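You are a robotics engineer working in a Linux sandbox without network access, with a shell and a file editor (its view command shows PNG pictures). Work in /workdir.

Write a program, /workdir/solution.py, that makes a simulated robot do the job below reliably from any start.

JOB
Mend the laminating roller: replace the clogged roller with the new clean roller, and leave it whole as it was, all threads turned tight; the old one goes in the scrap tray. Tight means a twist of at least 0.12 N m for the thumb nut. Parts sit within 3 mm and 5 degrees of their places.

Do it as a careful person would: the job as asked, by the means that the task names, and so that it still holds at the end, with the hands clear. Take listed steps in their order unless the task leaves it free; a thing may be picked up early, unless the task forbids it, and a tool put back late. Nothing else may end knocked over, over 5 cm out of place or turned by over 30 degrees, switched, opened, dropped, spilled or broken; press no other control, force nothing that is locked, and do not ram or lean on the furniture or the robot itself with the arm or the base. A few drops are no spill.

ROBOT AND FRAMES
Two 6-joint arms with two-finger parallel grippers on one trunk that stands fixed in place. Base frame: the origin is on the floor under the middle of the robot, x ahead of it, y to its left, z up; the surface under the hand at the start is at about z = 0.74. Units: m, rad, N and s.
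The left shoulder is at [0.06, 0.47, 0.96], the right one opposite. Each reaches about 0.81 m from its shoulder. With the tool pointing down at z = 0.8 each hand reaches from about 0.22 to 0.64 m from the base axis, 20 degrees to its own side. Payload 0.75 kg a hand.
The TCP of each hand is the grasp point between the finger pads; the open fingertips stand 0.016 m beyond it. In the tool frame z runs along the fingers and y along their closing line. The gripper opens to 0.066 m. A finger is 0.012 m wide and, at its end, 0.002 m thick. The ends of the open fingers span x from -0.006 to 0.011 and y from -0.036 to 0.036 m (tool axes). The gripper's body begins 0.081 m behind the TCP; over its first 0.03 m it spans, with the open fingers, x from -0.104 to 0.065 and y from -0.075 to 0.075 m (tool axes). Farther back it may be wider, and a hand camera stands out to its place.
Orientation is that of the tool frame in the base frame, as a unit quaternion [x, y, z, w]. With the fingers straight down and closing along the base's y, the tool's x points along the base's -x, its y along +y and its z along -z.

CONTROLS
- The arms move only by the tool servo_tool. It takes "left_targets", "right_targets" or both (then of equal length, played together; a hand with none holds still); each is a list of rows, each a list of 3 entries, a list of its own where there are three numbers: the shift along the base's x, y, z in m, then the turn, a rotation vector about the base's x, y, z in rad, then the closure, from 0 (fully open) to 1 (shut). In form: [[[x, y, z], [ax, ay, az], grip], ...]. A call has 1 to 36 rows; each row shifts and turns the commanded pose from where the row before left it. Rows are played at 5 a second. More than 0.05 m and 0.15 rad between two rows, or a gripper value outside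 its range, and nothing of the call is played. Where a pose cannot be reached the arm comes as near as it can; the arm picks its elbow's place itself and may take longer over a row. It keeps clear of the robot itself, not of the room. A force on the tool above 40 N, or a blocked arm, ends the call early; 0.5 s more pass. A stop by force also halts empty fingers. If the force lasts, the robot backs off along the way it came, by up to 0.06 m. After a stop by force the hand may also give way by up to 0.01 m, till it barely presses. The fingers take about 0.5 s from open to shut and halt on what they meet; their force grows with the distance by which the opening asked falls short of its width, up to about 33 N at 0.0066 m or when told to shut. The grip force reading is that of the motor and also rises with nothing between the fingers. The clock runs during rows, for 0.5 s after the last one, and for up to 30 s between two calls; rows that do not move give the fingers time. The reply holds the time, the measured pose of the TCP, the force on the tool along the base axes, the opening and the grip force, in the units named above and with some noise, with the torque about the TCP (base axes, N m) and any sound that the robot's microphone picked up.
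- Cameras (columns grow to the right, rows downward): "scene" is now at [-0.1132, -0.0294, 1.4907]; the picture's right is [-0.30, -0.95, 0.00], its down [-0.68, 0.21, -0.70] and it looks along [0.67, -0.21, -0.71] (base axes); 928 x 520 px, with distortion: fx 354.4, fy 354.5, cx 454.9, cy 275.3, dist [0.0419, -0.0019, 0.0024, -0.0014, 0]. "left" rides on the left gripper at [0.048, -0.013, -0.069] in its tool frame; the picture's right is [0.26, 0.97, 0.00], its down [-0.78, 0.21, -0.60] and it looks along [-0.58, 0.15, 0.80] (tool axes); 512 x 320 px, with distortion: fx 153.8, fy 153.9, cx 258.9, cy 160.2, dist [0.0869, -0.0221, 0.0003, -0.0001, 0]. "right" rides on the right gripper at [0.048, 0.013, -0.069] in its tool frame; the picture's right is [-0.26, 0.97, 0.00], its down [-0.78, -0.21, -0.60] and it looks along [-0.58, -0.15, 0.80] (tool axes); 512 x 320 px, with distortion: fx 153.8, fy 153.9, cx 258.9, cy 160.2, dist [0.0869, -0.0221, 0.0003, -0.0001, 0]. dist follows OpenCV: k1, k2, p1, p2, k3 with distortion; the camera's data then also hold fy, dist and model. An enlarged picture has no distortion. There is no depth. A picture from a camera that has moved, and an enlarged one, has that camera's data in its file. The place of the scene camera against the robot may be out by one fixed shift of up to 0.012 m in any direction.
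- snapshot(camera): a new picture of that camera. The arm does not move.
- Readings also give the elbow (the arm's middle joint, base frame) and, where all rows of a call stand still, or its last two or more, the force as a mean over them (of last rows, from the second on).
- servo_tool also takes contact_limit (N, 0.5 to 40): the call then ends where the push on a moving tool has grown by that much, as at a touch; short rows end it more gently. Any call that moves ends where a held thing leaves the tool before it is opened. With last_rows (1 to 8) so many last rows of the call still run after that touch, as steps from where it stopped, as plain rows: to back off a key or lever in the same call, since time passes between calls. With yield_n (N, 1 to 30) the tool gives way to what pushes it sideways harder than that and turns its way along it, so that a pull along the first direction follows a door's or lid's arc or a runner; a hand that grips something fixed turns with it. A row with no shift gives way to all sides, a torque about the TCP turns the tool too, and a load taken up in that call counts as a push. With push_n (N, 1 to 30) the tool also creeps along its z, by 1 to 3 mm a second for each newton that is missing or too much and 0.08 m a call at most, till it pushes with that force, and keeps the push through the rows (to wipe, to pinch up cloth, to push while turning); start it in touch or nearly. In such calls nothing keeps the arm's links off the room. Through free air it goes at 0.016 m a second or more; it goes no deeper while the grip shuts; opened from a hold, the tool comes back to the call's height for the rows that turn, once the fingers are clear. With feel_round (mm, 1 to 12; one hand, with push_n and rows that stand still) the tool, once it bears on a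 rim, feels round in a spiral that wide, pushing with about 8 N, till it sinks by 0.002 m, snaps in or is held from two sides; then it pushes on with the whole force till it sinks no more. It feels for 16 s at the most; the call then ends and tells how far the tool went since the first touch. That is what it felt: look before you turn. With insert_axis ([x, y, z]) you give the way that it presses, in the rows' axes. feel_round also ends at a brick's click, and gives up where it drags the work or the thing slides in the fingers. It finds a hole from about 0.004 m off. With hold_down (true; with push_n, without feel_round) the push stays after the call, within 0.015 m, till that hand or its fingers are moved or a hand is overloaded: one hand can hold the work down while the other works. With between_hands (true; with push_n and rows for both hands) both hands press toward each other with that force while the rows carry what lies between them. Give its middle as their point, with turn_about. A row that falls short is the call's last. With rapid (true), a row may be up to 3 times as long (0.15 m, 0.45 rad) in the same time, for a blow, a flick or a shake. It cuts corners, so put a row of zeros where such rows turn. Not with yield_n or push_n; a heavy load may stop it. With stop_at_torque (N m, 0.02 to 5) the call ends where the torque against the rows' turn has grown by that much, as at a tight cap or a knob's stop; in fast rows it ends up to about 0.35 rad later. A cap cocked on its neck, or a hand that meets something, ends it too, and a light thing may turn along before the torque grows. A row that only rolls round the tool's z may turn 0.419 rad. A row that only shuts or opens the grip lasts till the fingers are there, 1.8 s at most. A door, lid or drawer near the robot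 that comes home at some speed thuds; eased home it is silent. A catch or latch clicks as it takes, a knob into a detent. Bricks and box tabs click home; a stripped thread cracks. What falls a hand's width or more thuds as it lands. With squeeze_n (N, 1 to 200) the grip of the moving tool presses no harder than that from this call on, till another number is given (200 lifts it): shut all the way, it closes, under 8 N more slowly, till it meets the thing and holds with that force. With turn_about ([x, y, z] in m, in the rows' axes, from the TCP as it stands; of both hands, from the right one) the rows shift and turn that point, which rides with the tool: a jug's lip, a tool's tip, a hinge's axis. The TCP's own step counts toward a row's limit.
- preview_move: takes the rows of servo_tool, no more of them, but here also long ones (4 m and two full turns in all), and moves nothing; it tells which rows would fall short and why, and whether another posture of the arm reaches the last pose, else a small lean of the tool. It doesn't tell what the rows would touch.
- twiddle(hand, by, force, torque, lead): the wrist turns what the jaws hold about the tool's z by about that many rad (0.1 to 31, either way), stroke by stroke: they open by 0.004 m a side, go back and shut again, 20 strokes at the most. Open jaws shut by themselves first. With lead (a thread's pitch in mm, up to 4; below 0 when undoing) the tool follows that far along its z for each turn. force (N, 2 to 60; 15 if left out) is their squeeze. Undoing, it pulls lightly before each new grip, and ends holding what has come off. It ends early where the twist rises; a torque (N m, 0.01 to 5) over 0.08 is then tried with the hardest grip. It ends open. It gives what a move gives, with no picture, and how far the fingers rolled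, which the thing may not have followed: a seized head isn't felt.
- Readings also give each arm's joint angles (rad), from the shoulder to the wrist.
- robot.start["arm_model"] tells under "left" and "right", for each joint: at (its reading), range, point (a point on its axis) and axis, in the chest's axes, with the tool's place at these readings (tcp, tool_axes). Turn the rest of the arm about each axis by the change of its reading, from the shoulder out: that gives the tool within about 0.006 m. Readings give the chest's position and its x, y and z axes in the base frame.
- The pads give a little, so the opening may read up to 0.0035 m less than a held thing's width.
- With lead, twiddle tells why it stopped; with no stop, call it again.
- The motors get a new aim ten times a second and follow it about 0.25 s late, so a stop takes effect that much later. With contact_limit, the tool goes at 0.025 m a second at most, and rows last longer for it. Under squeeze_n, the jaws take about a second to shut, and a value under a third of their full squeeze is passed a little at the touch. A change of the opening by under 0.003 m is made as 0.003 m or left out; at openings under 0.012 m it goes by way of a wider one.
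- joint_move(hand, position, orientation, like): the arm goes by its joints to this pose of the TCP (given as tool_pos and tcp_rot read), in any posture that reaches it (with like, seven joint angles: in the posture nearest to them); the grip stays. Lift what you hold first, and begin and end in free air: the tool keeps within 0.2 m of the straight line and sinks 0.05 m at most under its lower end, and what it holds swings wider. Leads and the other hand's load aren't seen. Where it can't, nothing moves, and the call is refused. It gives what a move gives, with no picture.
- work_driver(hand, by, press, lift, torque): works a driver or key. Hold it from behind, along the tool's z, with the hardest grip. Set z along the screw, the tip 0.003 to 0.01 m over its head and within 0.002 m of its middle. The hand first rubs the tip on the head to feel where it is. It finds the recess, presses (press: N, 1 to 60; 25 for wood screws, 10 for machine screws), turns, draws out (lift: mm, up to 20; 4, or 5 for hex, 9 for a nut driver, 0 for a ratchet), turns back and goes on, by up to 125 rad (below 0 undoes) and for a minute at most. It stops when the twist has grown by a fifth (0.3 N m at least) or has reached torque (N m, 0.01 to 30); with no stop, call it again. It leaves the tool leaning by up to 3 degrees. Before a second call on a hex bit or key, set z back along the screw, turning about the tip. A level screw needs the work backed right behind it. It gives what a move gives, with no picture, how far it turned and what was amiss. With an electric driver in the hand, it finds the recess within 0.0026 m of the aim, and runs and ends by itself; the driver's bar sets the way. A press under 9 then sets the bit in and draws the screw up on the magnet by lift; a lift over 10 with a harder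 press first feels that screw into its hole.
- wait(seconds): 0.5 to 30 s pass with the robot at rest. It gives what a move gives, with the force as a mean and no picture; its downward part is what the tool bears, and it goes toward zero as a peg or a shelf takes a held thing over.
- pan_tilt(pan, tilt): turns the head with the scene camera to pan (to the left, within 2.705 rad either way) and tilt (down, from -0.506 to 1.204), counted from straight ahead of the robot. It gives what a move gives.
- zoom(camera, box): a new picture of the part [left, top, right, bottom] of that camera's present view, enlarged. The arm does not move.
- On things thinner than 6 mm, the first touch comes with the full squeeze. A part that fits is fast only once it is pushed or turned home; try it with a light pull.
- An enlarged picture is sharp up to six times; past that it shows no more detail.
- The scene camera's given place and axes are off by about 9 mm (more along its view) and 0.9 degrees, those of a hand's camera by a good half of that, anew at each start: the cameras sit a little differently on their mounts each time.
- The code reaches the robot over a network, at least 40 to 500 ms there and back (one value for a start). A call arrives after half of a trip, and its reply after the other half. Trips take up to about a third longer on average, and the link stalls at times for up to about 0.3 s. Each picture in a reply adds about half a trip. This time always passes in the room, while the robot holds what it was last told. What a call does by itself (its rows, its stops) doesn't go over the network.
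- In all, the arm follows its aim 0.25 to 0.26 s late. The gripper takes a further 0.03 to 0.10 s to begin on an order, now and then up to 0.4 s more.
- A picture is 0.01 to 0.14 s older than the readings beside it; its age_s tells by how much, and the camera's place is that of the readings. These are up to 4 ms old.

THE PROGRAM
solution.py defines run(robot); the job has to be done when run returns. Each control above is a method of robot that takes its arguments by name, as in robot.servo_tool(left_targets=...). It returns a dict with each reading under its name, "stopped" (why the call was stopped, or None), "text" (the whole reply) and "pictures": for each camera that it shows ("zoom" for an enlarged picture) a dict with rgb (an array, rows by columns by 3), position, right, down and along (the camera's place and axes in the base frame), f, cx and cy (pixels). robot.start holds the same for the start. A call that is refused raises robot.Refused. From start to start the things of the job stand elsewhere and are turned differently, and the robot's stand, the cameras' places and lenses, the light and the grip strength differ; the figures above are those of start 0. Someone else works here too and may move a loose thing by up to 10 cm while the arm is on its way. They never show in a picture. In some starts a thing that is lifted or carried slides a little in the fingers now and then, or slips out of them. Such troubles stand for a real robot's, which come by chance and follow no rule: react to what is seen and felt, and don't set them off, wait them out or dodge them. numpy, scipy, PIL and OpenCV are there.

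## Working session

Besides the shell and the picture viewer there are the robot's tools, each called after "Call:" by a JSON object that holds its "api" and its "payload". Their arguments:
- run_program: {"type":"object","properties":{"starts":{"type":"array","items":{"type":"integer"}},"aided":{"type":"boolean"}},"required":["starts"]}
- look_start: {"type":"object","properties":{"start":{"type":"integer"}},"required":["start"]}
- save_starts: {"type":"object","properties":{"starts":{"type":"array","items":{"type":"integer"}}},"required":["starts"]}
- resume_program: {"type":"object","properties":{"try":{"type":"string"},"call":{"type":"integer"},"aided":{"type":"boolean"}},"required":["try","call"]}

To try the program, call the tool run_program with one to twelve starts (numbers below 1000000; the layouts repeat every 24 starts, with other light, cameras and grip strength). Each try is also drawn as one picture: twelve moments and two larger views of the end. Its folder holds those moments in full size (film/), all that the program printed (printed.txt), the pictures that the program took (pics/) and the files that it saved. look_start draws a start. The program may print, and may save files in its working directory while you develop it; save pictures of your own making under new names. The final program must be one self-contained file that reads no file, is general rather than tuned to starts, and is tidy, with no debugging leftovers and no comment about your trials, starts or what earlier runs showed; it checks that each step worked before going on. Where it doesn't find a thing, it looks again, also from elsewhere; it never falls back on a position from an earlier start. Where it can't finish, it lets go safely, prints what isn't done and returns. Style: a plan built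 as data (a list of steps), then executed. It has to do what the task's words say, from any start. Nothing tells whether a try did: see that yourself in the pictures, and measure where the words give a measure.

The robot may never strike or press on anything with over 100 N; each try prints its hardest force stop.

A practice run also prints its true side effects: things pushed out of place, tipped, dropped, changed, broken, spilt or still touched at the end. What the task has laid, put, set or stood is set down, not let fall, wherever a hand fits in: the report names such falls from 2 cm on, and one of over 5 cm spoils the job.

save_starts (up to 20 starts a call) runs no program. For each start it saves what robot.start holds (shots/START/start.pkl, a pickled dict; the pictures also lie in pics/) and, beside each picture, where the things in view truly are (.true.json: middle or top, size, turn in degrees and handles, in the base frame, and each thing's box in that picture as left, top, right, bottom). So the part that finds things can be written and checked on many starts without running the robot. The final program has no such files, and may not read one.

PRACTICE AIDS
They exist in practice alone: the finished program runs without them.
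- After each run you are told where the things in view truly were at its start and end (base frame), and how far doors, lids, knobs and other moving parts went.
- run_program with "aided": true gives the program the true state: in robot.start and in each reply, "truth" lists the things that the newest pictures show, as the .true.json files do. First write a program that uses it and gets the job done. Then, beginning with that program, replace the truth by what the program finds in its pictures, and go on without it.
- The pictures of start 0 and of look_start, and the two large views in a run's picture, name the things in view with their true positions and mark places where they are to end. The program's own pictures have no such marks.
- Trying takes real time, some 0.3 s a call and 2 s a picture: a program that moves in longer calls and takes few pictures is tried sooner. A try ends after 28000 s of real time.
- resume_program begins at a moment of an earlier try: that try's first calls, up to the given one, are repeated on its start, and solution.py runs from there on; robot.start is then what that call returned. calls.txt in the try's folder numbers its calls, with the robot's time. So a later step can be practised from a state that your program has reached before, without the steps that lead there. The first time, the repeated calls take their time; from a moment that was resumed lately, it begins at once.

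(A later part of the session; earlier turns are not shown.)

Call:
{"api": "run_program", "payload": {"starts": [168,169,170,171,172,173,174,175,176,177,178,179]}}

```text
start 168: the program ran to its end; ended at 620 s after 438 calls; force stops 0; side effects: none; picture: runs/044_start168/film.png
truly, at the start (base frame, m): clean roller middle [0.496, -0.131, 0.777], turned 160.0 degrees; thumb nut middle [0.425, -0.13, 0.853], turned -90.0 degrees; clogged roller middle [0.425, -0.13, 0.807], turned -90.0 degrees; scrap top [0.35, -0.01, 0.744], turned -90.0 degrees; scrap tray middle [0.35, -0.01, 0.756], turned -90.0 degrees; roller stand middle [0.515, -0.01, 0.755], turned -90.0 degrees; silicone cup middle [0.305, -0.59, 0.77], turned -90.0 degrees; roller leaflet middle [0.677, -0.176, 0.873], turned -84.0 degrees; gasket middle [0.465, -0.555, 0.749], turned -90.0 degrees
truly, at the end (base frame, m): clean roller middle [0.425, -0.13, 0.807], turned 150.0 degrees; thumb nut middle [0.425, -0.13, 0.853], turned -151.0 degrees; clogged roller middle [0.352, -0.003, 0.781], turned -146.0 degrees; scrap top [0.35, -0.01, 0.744], turned -90.0 degrees; rag middle [0.569, 0.499, 0.963], its own corners [[0.403, 0.668, 0.964], [0.401, 0.345, 0.963], [0.724, 0.336, 0.964], [0.726, 0.66, 0.963]], 100% lying open; top tool chest drawer middle [0.469, 0.55, 0.872], slid to 0.0 (shut 0.0, open 0.375); silicone cup middle [0.305, -0.59, 0.77], turned -90.0 degrees; second tool chest drawer middle [0.469, 0.55, 0.779], slid to 0.0 (shut 0.0, open 0.375); gasket middle [0.465, -0.555, 0.749], turned -90.0 degrees; vacuum gauge middle [0.303, -0.735, 0.776], turned -90.0 degrees
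truly, parts that move: top tool chest drawer slides from 0 (shut) to 375 (open) mm: 0 at the start, 0 to 0 on the way, 0 at the end; second tool chest drawer slides from 0 (shut) to 375 (open) mm: 0 at the start, 0 to 0 on the way, 0 at the end
Done: the clean roller is on, its nut tightened with 0.21 N m; the old one is in the tray.

start 169: the program ran to its end; ended at 674 s after 492 calls; force stops 0; side effects: none; picture: runs/044_start169/film.png
truly, at the start (base frame, m): clean roller middle [0.544, 0.01, 0.777], turned 169.0 degrees; thumb nut middle [0.425, -0.03, 0.853], turned -90.0 degrees; clogged roller middle [0.425, -0.03, 0.807], turned -90.0 degrees; scrap top [0.35, 0.09, 0.744], turned -90.0 degrees; scrap tray middle [0.35, 0.09, 0.756], turned -90.0 degrees; roller stand middle [0.515, 0.09, 0.755], turned -90.0 degrees; silicone cup middle [0.305, -0.49, 0.77], turned -90.0 degrees; roller leaflet middle [0.691, -0.135, 0.873], turned -94.0 degrees; gasket middle [0.465, -0.455, 0.749], turned -90.0 degrees
truly, at the end (base frame, m): clean roller middle [0.425, -0.031, 0.807], turned 165.0 degrees; thumb nut middle [0.425, -0.03, 0.853], turned 155.0 degrees; clogged roller middle [0.351, 0.084, 0.781], turned -45.0 degrees; scrap top [0.35, 0.09, 0.744], turned -90.0 degrees; rag middle [0.569, 0.599, 0.963], its own corners [[0.404, 0.768, 0.964], [0.401, 0.445, 0.963], [0.724, 0.436, 0.964], [0.727, 0.76, 0.963]], 100% lying open; top tool chest drawer middle [0.469, 0.65, 0.872], slid to 0.0 (shut 0.0, open 0.375); silicone cup middle [0.305, -0.49, 0.77], turned -90.0 degrees; vacuum gauge middle [0.303, -0.635, 0.776], turned -90.0 degrees; gasket middle [0.465, -0.455, 0.749], turned -90.0 degrees; second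 tool chest drawer middle [0.469, 0.65, 0.779], slid to 0.0 (shut 0.0, open 0.375); vacuum pot middle [0.46, -0.66, 0.782], turned -90.0 degrees
truly, parts that move: top tool chest drawer slides from 0 (shut) to 375 (open) mm: 0 at the start, 0 to 0 on the way, 0 at the end; second tool chest drawer slides from 0 (shut) to 375 (open) mm: 0 at the start, 0 to 0 on the way, 0 at the end
Done: the clean roller is on, its nut tightened with 0.29 N m; the old one is in the tray.

start 170: the program ran to its end; ended at 663 s after 453 calls; force stops 0; side effects: none; picture: runs/044_start170/film.png
truly, at the start (base frame, m): clean roller middle [0.485, 0.033, 0.777], turned 119.0 degrees; thumb nut middle [0.425, 0.07, 0.853], turned -90.0 degrees; clogged roller middle [0.425, 0.07, 0.807], turned -90.0 degrees; scrap top [0.336, 0.059, 0.744], turned -82.0 degrees; scrap tray middle [0.336, 0.059, 0.756], turned -82.0 degrees; roller stand middle [0.515, 0.19, 0.755], turned -90.0 degrees; silicone cup middle [0.305, -0.39, 0.77], turned -90.0 degrees; roller leaflet middle [0.686, 0.032, 0.873], turned -89.0 degrees
truly, at the end (base frame, m): clean roller middle [0.425, 0.07, 0.807], turned 124.0 degrees; thumb nut middle [0.425, 0.07, 0.853], turned 145.0 degrees; clogged roller middle [0.343, 0.062, 0.781], turned -100.0 degrees; scrap top [0.336, 0.059, 0.744], turned -82.0 degrees; vacuum gauge middle [0.303, -0.535, 0.776], turned -90.0 degrees; silicone cup middle [0.305, -0.39, 0.77], turned -90.0 degrees; rag middle [0.569, 0.699, 0.963], its own corners [[0.404, 0.868, 0.964], [0.401, 0.545, 0.963], [0.724, 0.536, 0.964], [0.727, 0.86, 0.963]], 100% lying open; vacuum pot middle [0.46, -0.56, 0.782], turned -90.0 degrees;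 top tool chest drawer middle [0.469, 0.75, 0.872], slid to 0.0 (shut 0.0, open 0.375); fittings board middle [0.303, -0.62, 0.749], turned -90.0 degrees; gasket middle [0.465, -0.355, 0.749], turned -90.0 degrees
truly, parts that move: top tool chest drawer slides from 0 (shut) to 375 (open) mm: 0 at the start, 0 to 0 on the way, 0 at the end
Done: the clean roller is on, its nut tightened with 0.36 N m; the old one is in the tray.

start 171: the program ran to its end; ended at 799 s after 433 calls; force stops 0; side effects: none; picture: runs/044_start171/film.png
truly, at the start (base frame, m): clean roller middle [0.493, 0.113, 0.777], turned 11.0 degrees; thumb nut middle [0.425, 0.07, 0.853], turned -90.0 degrees; clogged roller middle [0.425, 0.07, 0.807], turned -90.0 degrees; scrap top [0.328, 0.09, 0.744], turned 96.0 degrees; scrap tray middle [0.328, 0.09, 0.756], turned 96.0 degrees; roller stand middle [0.515, 0.19, 0.755], turned -90.0 degrees; silicone cup middle [0.305, -0.39, 0.77], turned -90.0 degrees; gasket middle [0.465, -0.355, 0.749], turned -90.0 degrees; roller leaflet middle [0.71, 0.073, 0.873], turned -91.0 degrees
truly, at the end (base frame, m): clean roller middle [0.425, 0.07, 0.807], turned 38.0 degrees; thumb nut middle [0.425, 0.07, 0.853], turned 143.0 degrees; clogged roller middle [0.332, 0.09, 0.781], turned -23.0 degrees; scrap top [0.328, 0.09, 0.744], turned 96.0 degrees; vacuum gauge middle [0.303, -0.535, 0.776], turned -90.0 degrees; silicone cup middle [0.305, -0.39, 0.77], turned -90.0 degrees; rag middle [0.569, 0.699, 0.963], its own corners [[0.403, 0.868, 0.964], [0.401, 0.545, 0.963], [0.724, 0.536, 0.964], [0.726, 0.86, 0.963]], 100% lying open; vacuum pot middle [0.46, -0.56, 0.782], turned -90.0 degrees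; top tool chest drawer middle [0.469, 0.75, 0.872], slid to 0.0 (shut 0.0, open 0.375); fittings board middle [0.303, -0.62, 0.749], turned -90.0 degrees; gasket middle [0.465, -0.355, 0.749], turned -90.0 degrees
truly, parts that move: top tool chest drawer slides from 0 (shut) to 375 (open) mm: 0 at the start, 0 to 0 on the way, 0 at the end
Done: the clean roller is on, its nut tightened with 0.27 N m; the old one is in the tray.

start 172: the program ran to its end; ended at 674 s after 410 calls; force stops 0; side effects: none; picture: runs/044_start172/film.png
truly, at the start (base frame, m): clean roller middle [0.381, 0.141, 0.777], turned -83.0 degrees; thumb nut middle [0.425, 0.07, 0.853], turned -90.0 degrees; clogged roller middle [0.425, 0.07, 0.807], turned -90.0 degrees; scrap top [0.546, 0.077, 0.744], turned -175.0 degrees; roller stand middle [0.515, 0.19, 0.755], turned -90.0 degrees; scrap tray middle [0.546, 0.077, 0.756], turned -175.0 degrees; silicone cup middle [0.305, -0.39, 0.77], turned -90.0 degrees; gasket middle [0.465, -0.355, 0.749], turned -90.0 degrees; roller leaflet middle [0.729, 0.04, 0.873], turned -90.0 degrees
truly, at the end (base frame, m): clean roller middle [0.425, 0.07, 0.807], turned -61.0 degrees; thumb nut middle [0.425, 0.07, 0.853], turned 153.0 degrees; clogged roller middle [0.557, 0.079, 0.781], turned -76.0 degrees; scrap top [0.546, 0.077, 0.744], turned -175.0 degrees; vacuum gauge middle [0.303, -0.535, 0.776], turned -90.0 degrees; silicone cup middle [0.305, -0.39, 0.77], turned -90.0 degrees; rag middle [0.569, 0.699, 0.963], its own corners [[0.403, 0.868, 0.964], [0.401, 0.545, 0.963], [0.724, 0.536, 0.964], [0.726, 0.86, 0.963]], 100% lying open; vacuum pot middle [0.46, -0.56, 0.782], turned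 -90.0 degrees; top tool chest drawer middle [0.469, 0.75, 0.872], slid to 0.0 (shut 0.0, open 0.375); fittings board middle [0.303, -0.62, 0.749], turned -90.0 degrees; gasket middle [0.465, -0.355, 0.749], turned -90.0 degrees
truly, parts that move: top tool chest drawer slides from 0 (shut) to 375 (open) mm: 0 at the start, 0 to 0 on the way, 0 at the end
Done: the clean roller is on, its nut tightened with 0.22 N m; the old one is in the tray.

start 173: the program ran to its end; ended at 754 s after 445 calls; force stops 0; side effects: none; picture: runs/044_start173/film.png
truly, at the start (base frame, m): clean roller middle [0.539, 0.0, 0.777], turned 158.0 degrees; thumb nut middle [0.425, -0.03, 0.853], turned -90.0 degrees; clogged roller middle [0.425, -0.03, 0.807], turned -90.0 degrees; scrap top [0.35, 0.09, 0.744], turned -90.0 degrees; scrap tray middle [0.35, 0.09, 0.756], turned -90.0 degrees; roller stand middle [0.515, 0.09, 0.755], turned -90.0 degrees
truly, at the end (base frame, m): clean roller middle [0.425, -0.03, 0.807], turned 143.0 degrees; thumb nut middle [0.425, -0.03, 0.853], turned 95.0 degrees; clogged roller middle [0.354, 0.092, 0.781], turned -160.0 degrees; scrap top [0.35, 0.09, 0.744], turned -90.0 degrees; rag middle [0.569, 0.599, 0.963], its own corners [[0.404, 0.768, 0.964], [0.401, 0.445, 0.963], [0.724, 0.436, 0.964], [0.727, 0.76, 0.963]], 100% lying open; top tool chest drawer middle [0.469, 0.65, 0.872], slid to 0.0 (shut 0.0, open 0.375); silicone cup middle [0.305, -0.49, 0.77], turned -90.0 degrees; vacuum gauge middle [0.303, -0.635, 0.776], turned -90.0 degrees; gasket middle [0.465, -0.455, 0.749], turned -90.0 degrees; second tool chest drawer middle [0.469, 0.65, 0.779], slid to 0.0 (shut 0.0, open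 0.375); vacuum pot middle [0.46, -0.66, 0.782], turned -90.0 degrees; fittings board middle [0.303, -0.72, 0.749], turned -90.0 degrees
truly, parts that move: top tool chest drawer slides from 0 (shut) to 375 (open) mm: 0 at the start, 0 to 0 on the way, 0 at the end; second tool chest drawer slides from 0 (shut) to 375 (open) mm: 0 at the start, 0 to 0 on the way, 0 at the end
Done: the clean roller is on, its nut tightened with 0.24 N m; the old one is in the tray.

start 174: the program ran to its end; ended at 615 s after 445 calls; force stops 0; side effects: none; picture: runs/044_start174/film.png
truly, at the start (base frame, m): clean roller middle [0.399, -0.073, 0.777], turned -34.0 degrees; thumb nut middle [0.475, -0.08, 0.853], turned -90.0 degrees; clogged roller middle [0.475, -0.08, 0.807], turned -90.0 degrees; scrap top [0.4, 0.04, 0.744], turned -90.0 degrees; scrap tray middle [0.4, 0.04, 0.756], turned -90.0 degrees; roller stand middle [0.565, 0.04, 0.755], turned -90.0 degrees; silicone cup middle [0.355, -0.54, 0.77], turned -90.0 degrees; gasket middle [0.515, -0.505, 0.749], turned -90.0 degrees; roller leaflet middle [0.771, -0.171, 0.873], turned -87.0 degrees
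truly, at the end (base frame, m): clean roller middle [0.475, -0.08, 0.807], turned -2.0 degrees; thumb nut middle [0.475, -0.08, 0.853], turned 140.0 degrees; clogged roller middle [0.399, 0.046, 0.781], turned -134.0 degrees; scrap top [0.4, 0.04, 0.744], turned -90.0 degrees; top tool chest drawer middle [0.519, 0.6, 0.872], slid to 0.0 (shut 0.0, open 0.375); rag middle [0.619, 0.549, 0.963], its own corners [[0.454, 0.718, 0.964], [0.451, 0.395, 0.963], [0.774, 0.386, 0.964], [0.777, 0.71, 0.963]], 100% lying open; silicone cup middle [0.355, -0.54, 0.77], turned -90.0 degrees; vacuum gauge middle [0.353, -0.685, 0.776], turned -90.0 degrees; second tool chest drawer middle [0.519, 0.6, 0.779], slid to 0.0 (shut 0.0, open 0.375); gasket middle [0.515, -0.505, 0.749], turned -90.0 degrees
truly, parts that move: top tool chest drawer slides from 0 (shut) to 375 (open) mm: 0 at the start, 0 to 0 on the way, 0 at the end; second tool chest drawer slides from 0 (shut) to 375 (open) mm: 0 at the start, 0 to 0 on the way, 0 at the end
Done: the clean roller is on, its nut tightened with 0.23 N m; the old one is in the tray.

start 175: the program ran to its end; ended at 708 s after 499 calls; force stops 0; side effects: none; picture: runs/044_start175/film.png
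truly, at the start (base frame, m): clean roller middle [0.48, -0.146, 0.777], turned 166.0 degrees; thumb nut middle [0.425, -0.13, 0.853], turned -90.0 degrees; clogged roller middle [0.425, -0.13, 0.807], turned -90.0 degrees; scrap top [0.35, -0.01, 0.744], turned -90.0 degrees; scrap tray middle [0.35, -0.01, 0.756], turned -90.0 degrees; roller stand middle [0.515, -0.01, 0.755], turned -90.0 degrees
truly, at the end (base frame, m): clean roller middle [0.425, -0.13, 0.807], turned 103.0 degrees; thumb nut middle [0.425, -0.13, 0.853], turned -77.0 degrees; clogged roller middle [0.354, -0.021, 0.781], turned -149.0 degrees; scrap top [0.35, -0.01, 0.744], turned -90.0 degrees; rag middle [0.569, 0.499, 0.963], its own corners [[0.404, 0.668, 0.964], [0.401, 0.345, 0.963], [0.724, 0.336, 0.964], [0.727, 0.66, 0.963]], 100% lying open; top tool chest drawer middle [0.469, 0.55, 0.872], slid to 0.0 (shut 0.0, open 0.375); silicone cup middle [0.305, -0.59, 0.77], turned -90.0 degrees; second tool chest drawer middle [0.469, 0.55, 0.779], slid to 0.0 (shut 0.0, open 0.375); gasket middle [0.465, -0.555, 0.749], turned -90.0 degrees; vacuum gauge middle [0.303, -0.735, 0.776], turned -90.0 degrees
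truly, parts that move: top tool chest drawer slides from 0 (shut) to 375 (open) mm: 0 at the start, 0 to 0 on the way, 0 at the end; second tool chest drawer slides from 0 (shut) to 375 (open) mm: 0 at the start, 0 to 0 on the way, 0 at the end
Trouble: the clean roller has shifted in the fingers.
Trouble: the thumb nut is not where it was.
Done: the clean roller is on, its nut tightened with 0.21 N m; the old one is in the tray.

start 176: the program ran to its end; ended at 708 s after 487 calls; force stops 0; side effects: none; picture: runs/044_start176/film.png
truly, at the start (base frame, m): clean roller middle [0.504, -0.181, 0.777], turned 94.0 degrees; thumb nut middle [0.525, -0.13, 0.853], turned -90.0 degrees; clogged roller middle [0.525, -0.13, 0.807], turned -90.0 degrees; scrap top [0.45, -0.01, 0.744], turned -90.0 degrees; scrap tray middle [0.45, -0.01, 0.756], turned -90.0 degrees; silicone cup middle [0.405, -0.59, 0.77], turned -90.0 degrees
truly, at the end (base frame, m): clean roller middle [0.525, -0.13, 0.807], turned 175.0 degrees; thumb nut middle [0.525, -0.13, 0.853], turned 27.0 degrees; clogged roller middle [0.454, -0.014, 0.781], turned -123.0 degrees; scrap top [0.45, -0.01, 0.744], turned -90.0 degrees; top tool chest drawer middle [0.569, 0.55, 0.872], slid to 0.0 (shut 0.0, open 0.375); rag middle [0.669, 0.499, 0.963], its own corners [[0.504, 0.668, 0.964], [0.501, 0.345, 0.963], [0.824, 0.336, 0.964], [0.827, 0.66, 0.963]], 100% lying open; silicone cup middle [0.405, -0.59, 0.77], turned -90.0 degrees; second tool chest drawer middle [0.569, 0.55, 0.779], slid to 0.0 (shut 0.0, open 0.375); vacuum gauge middle [0.403, -0.735, 0.776], turned -90.0 degrees; gasket middle [0.565, -0.555, 0.749], turned -90.0 degrees
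truly, parts that move: top tool chest drawer slides from 0 (shut) to 375 (open) mm: 0 at the start, 0 to 0 on the way, 0 at the end; second tool chest drawer slides from 0 (shut) to 375 (open) mm: 0 at the start, 0 to 0 on the way, 0 at the end
Trouble: stopped in row 5 (right hand): the held thing left the tool; the commanded pose is now the measured one.
Trouble: the thumb nut slipped out of the fingers.
Done: the clean roller is on, its nut tightened with 0.22 N m; the old one is in the tray.

start 177: the program ran to its end; ended at 943 s after 614 calls; force stops 0; side effects: none; picture: runs/044_start177/film.png
truly, at the start (base frame, m): clean roller middle [0.568, 0.041, 0.752], turned 31.0 degrees; thumb nut middle [0.425, -0.03, 0.853], turned -90.0 degrees; clogged roller middle [0.425, -0.03, 0.807], turned -90.0 degrees; scrap top [0.394, 0.074, 0.744], turned -171.0 degrees; scrap tray middle [0.394, 0.074, 0.756], turned -171.0 degrees; roller stand middle [0.525, 0.108, 0.755], turned -67.0 degrees
truly, at the end (base frame, m): clean roller middle [0.425, -0.03, 0.807], turned 144.0 degrees; thumb nut middle [0.425, -0.03, 0.853], turned -64.0 degrees; clogged roller middle [0.399, 0.07, 0.781], turned -127.0 degrees; scrap top [0.394, 0.074, 0.744], turned -171.0 degrees; rag middle [0.569, 0.599, 0.963], its own corners [[0.403, 0.768, 0.964], [0.401, 0.445, 0.963], [0.724, 0.436, 0.964], [0.726, 0.76, 0.963]], 100% lying open; top tool chest drawer middle [0.469, 0.65, 0.872], slid to 0.0 (shut 0.0, open 0.375); silicone cup middle [0.305, -0.49, 0.77], turned -90.0 degrees; vacuum gauge middle [0.303, -0.635, 0.776], turned -90.0 degrees; gasket middle [0.465, -0.455, 0.749], turned -90.0 degrees; second tool chest drawer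 middle [0.469, 0.65, 0.779], slid to 0.0 (shut 0.0, open 0.375); vacuum pot middle [0.46, -0.66, 0.782], turned -90.0 degrees
truly, parts that move: top tool chest drawer slides from 0 (shut) to 375 (open) mm: 0 at the start, 0 to 0 on the way, 0 at the end; second tool chest drawer slides from 0 (shut) to 375 (open) mm: 0 at the start, 0 to 0 on the way, 0 at the end
Trouble: the clean roller slipped out of the fingers.
Done: the clean roller is on, its nut tightened with 0.21 N m; the old one is in the tray.

start 178: the program ran to its end; ended at 591 s after 433 calls; force stops 0; side effects: none; picture: runs/044_start178/film.png
truly, at the start (base frame, m): clean roller middle [0.514, -0.145, 0.777], turned -137.0 degrees; thumb nut middle [0.425, -0.08, 0.853], turned -90.0 degrees; clogged roller middle [0.425, -0.08, 0.807], turned -90.0 degrees; scrap top [0.35, 0.04, 0.744], turned -90.0 degrees; scrap tray middle [0.35, 0.04, 0.756], turned -90.0 degrees; roller stand middle [0.515, 0.04, 0.755], turned -90.0 degrees; silicone cup middle [0.305, -0.54, 0.77], turned -90.0 degrees; gasket middle [0.465, -0.505, 0.749], turned -90.0 degrees; roller leaflet middle [0.696, -0.07, 0.873], turned -89.0 degrees
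truly, at the end (base frame, m): clean roller middle [0.425, -0.08, 0.807], turned -171.0 degrees; thumb nut middle [0.425, -0.08, 0.853], turned 148.0 degrees; clogged roller middle [0.35, 0.039, 0.781], turned -136.0 degrees; scrap top [0.35, 0.04, 0.744], turned -90.0 degrees; rag middle [0.569, 0.549, 0.963], its own corners [[0.404, 0.718, 0.964], [0.401, 0.395, 0.963], [0.724, 0.386, 0.964], [0.727, 0.71, 0.963]], 100% lying open; top tool chest drawer middle [0.469, 0.6, 0.872], slid to 0.0 (shut 0.0, open 0.375); silicone cup middle [0.305, -0.54, 0.77], turned -90.0 degrees; second tool chest drawer middle [0.469, 0.6, 0.779], slid to 0.0 (shut 0.0, open 0.375); gasket middle [0.465, -0.505, 0.749], turned -90.0 degrees; vacuum gauge middle [0.303, -0.685, 0.776], turned -90.0 degrees; vacuum pot middle [0.46, -0.71, 0.782], turned -90.0 degrees
truly, parts that move: top tool chest drawer slides from 0 (shut) to 375 (open) mm: 0 at the start, 0 to 0 on the way, 0 at the end; second tool chest drawer slides from 0 (shut) to 375 (open) mm: 0 at the start, 0 to 0 on the way, 0 at the end
Done: the clean roller is on, its nut tightened with 0.34 N m; the old one is in the tray.

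start 179: the program ran to its end; ended at 636 s after 414 calls; force stops 0; side effects: none; picture: runs/044_start179/film.png
truly, at the start (base frame, m): clean roller middle [0.575, -0.006, 0.777], turned -114.0 degrees; thumb nut middle [0.425, -0.03, 0.853], turned -90.0 degrees; clogged roller middle [0.425, -0.03, 0.807], turned -90.0 degrees; scrap top [0.35, 0.09, 0.744], turned -90.0 degrees; scrap tray middle [0.35, 0.09, 0.756], turned -90.0 degrees; roller stand middle [0.515, 0.09, 0.755], turned -90.0 degrees; silicone cup middle [0.305, -0.49, 0.77], turned -90.0 degrees; gasket middle [0.465, -0.455, 0.749], turned -90.0 degrees; roller leaflet middle [0.723, -0.033, 0.873], turned -90.0 degrees
truly, at the end (base frame, m): clean roller middle [0.425, -0.03, 0.807], turned -148.0 degrees; thumb nut middle [0.425, -0.03, 0.853], turned 124.0 degrees; clogged roller middle [0.354, 0.089, 0.781], turned -168.0 degrees; scrap top [0.35, 0.09, 0.744], turned -90.0 degrees; rag middle [0.569, 0.599, 0.963], its own corners [[0.404, 0.768, 0.964], [0.401, 0.445, 0.963], [0.724, 0.436, 0.964], [0.727, 0.76, 0.963]], 100% lying open; top tool chest drawer middle [0.469, 0.65, 0.872], slid to 0.0 (shut 0.0, open 0.375); silicone cup middle [0.305, -0.49, 0.77], turned -90.0 degrees; vacuum gauge middle [0.303, -0.635, 0.776], turned -90.0 degrees; gasket middle [0.465, -0.455, 0.749], turned -90.0 degrees; second tool chest drawer middle [0.469, 0.65, 0.779], slid to 0.0 (shut 0.0, open 0.375); vacuum pot middle [0.46, -0.66, 0.782], turned -90.0 degrees; fittings board middle [0.303, -0.72, 0.749], turned -90.0 degrees
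truly, parts that move: top tool chest drawer slides from 0 (shut) to 375 (open) mm: 0 at the start, 0 to 0 on the way, 0 at the end; second tool chest drawer slides from 0 (shut) to 375 (open) mm: 0 at the start, 0 to 0 on the way, 0 at the end
Done: the clean roller is on, its nut tightened with 0.21 N m; the old one is in the tray.
```

View /workdir/runs/044_start176/film.png

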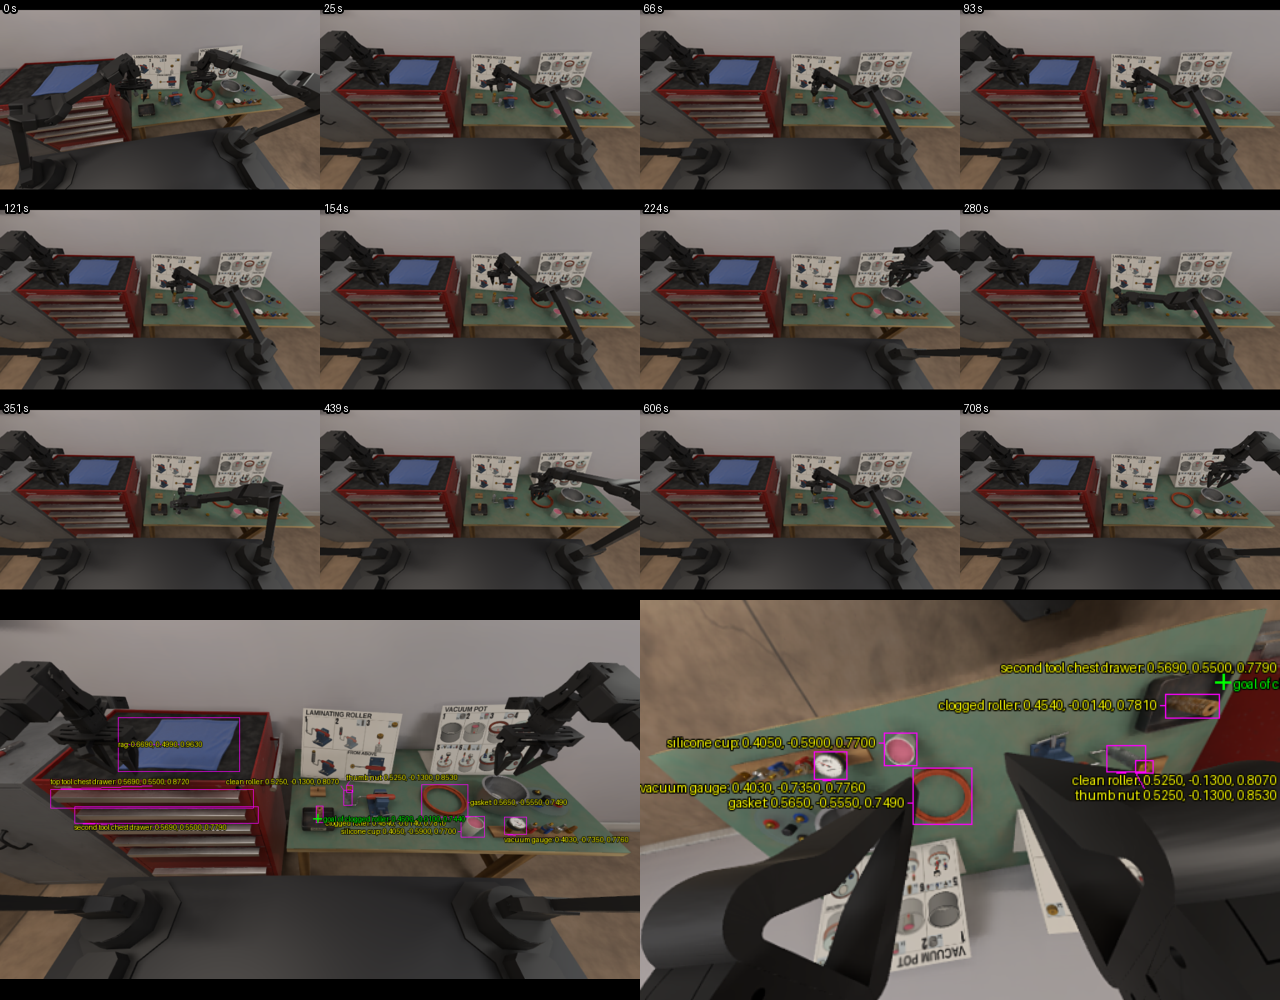

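View /workdir/runs/044_start177/film.png

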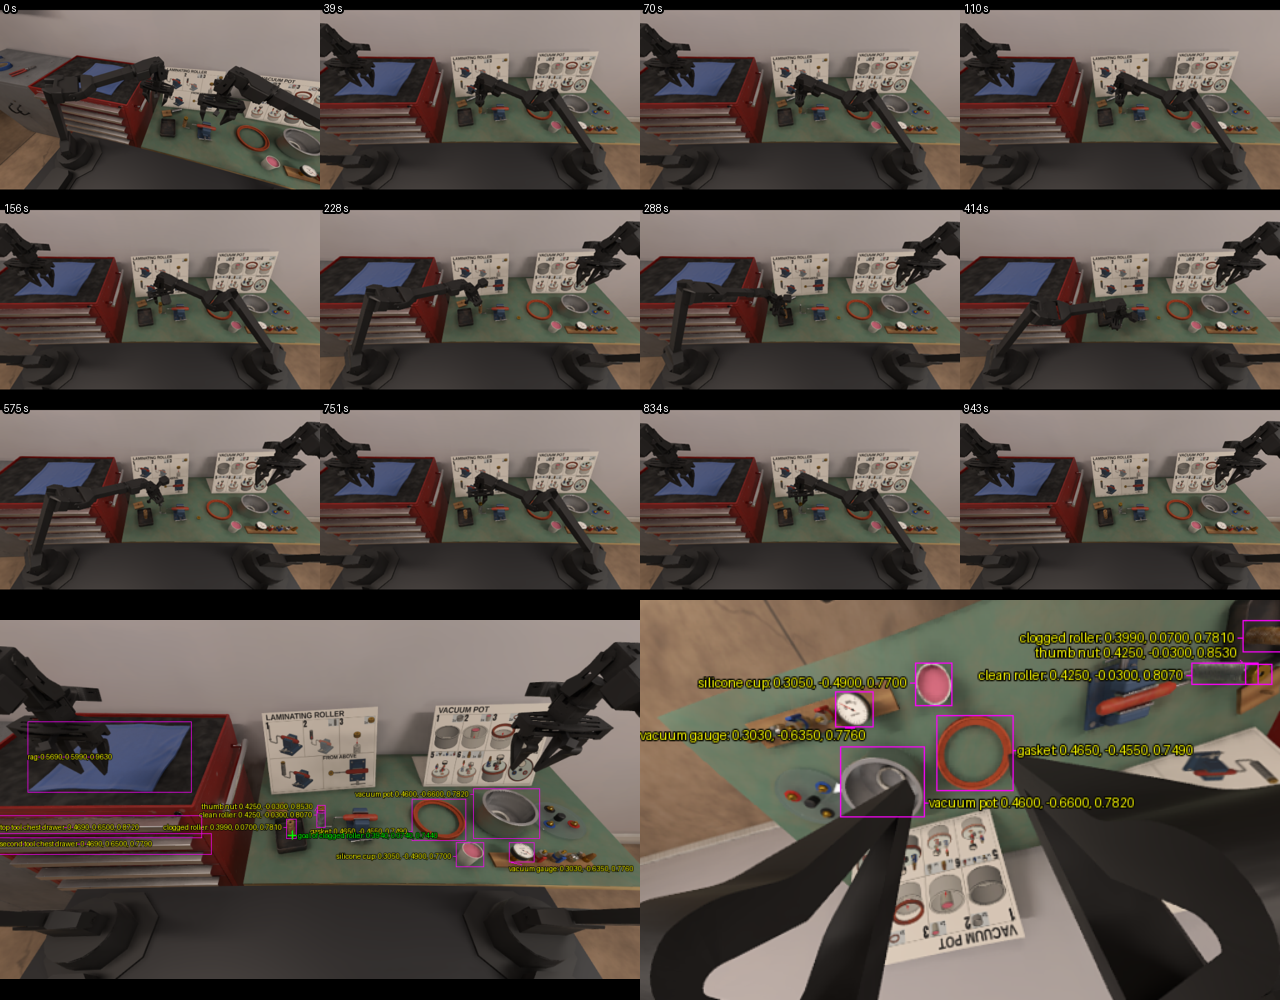

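```bash
cd /workdir; cp solution.py solution_044.py; md5sum solution.py; ls runs/044_start176 runs/044_start176/film; grep -n -i -E 'left the tool|stopped' runs/044_start176/calls.txt | head; sed -n 1,3p runs/044_start176/calls.txt
```

```text
d59b5d3bac0c436570ea863f2ec5f63f  solution.py
runs/044_start176:
calls.txt
film
film.png
pics
printed.txt
solution.py

runs/044_start176/film:
00_0s.png
01_25s.png
02_66s.png
03_93s.png
04_121s.png
05_154s.png
06_224s.png
07_280s.png
08_351s.png
09_439s.png
10_606s.png
11_708s.png
1 2.0 s joint_move
2 3.1 s servo_tool
3 4.0 s joint_move
```

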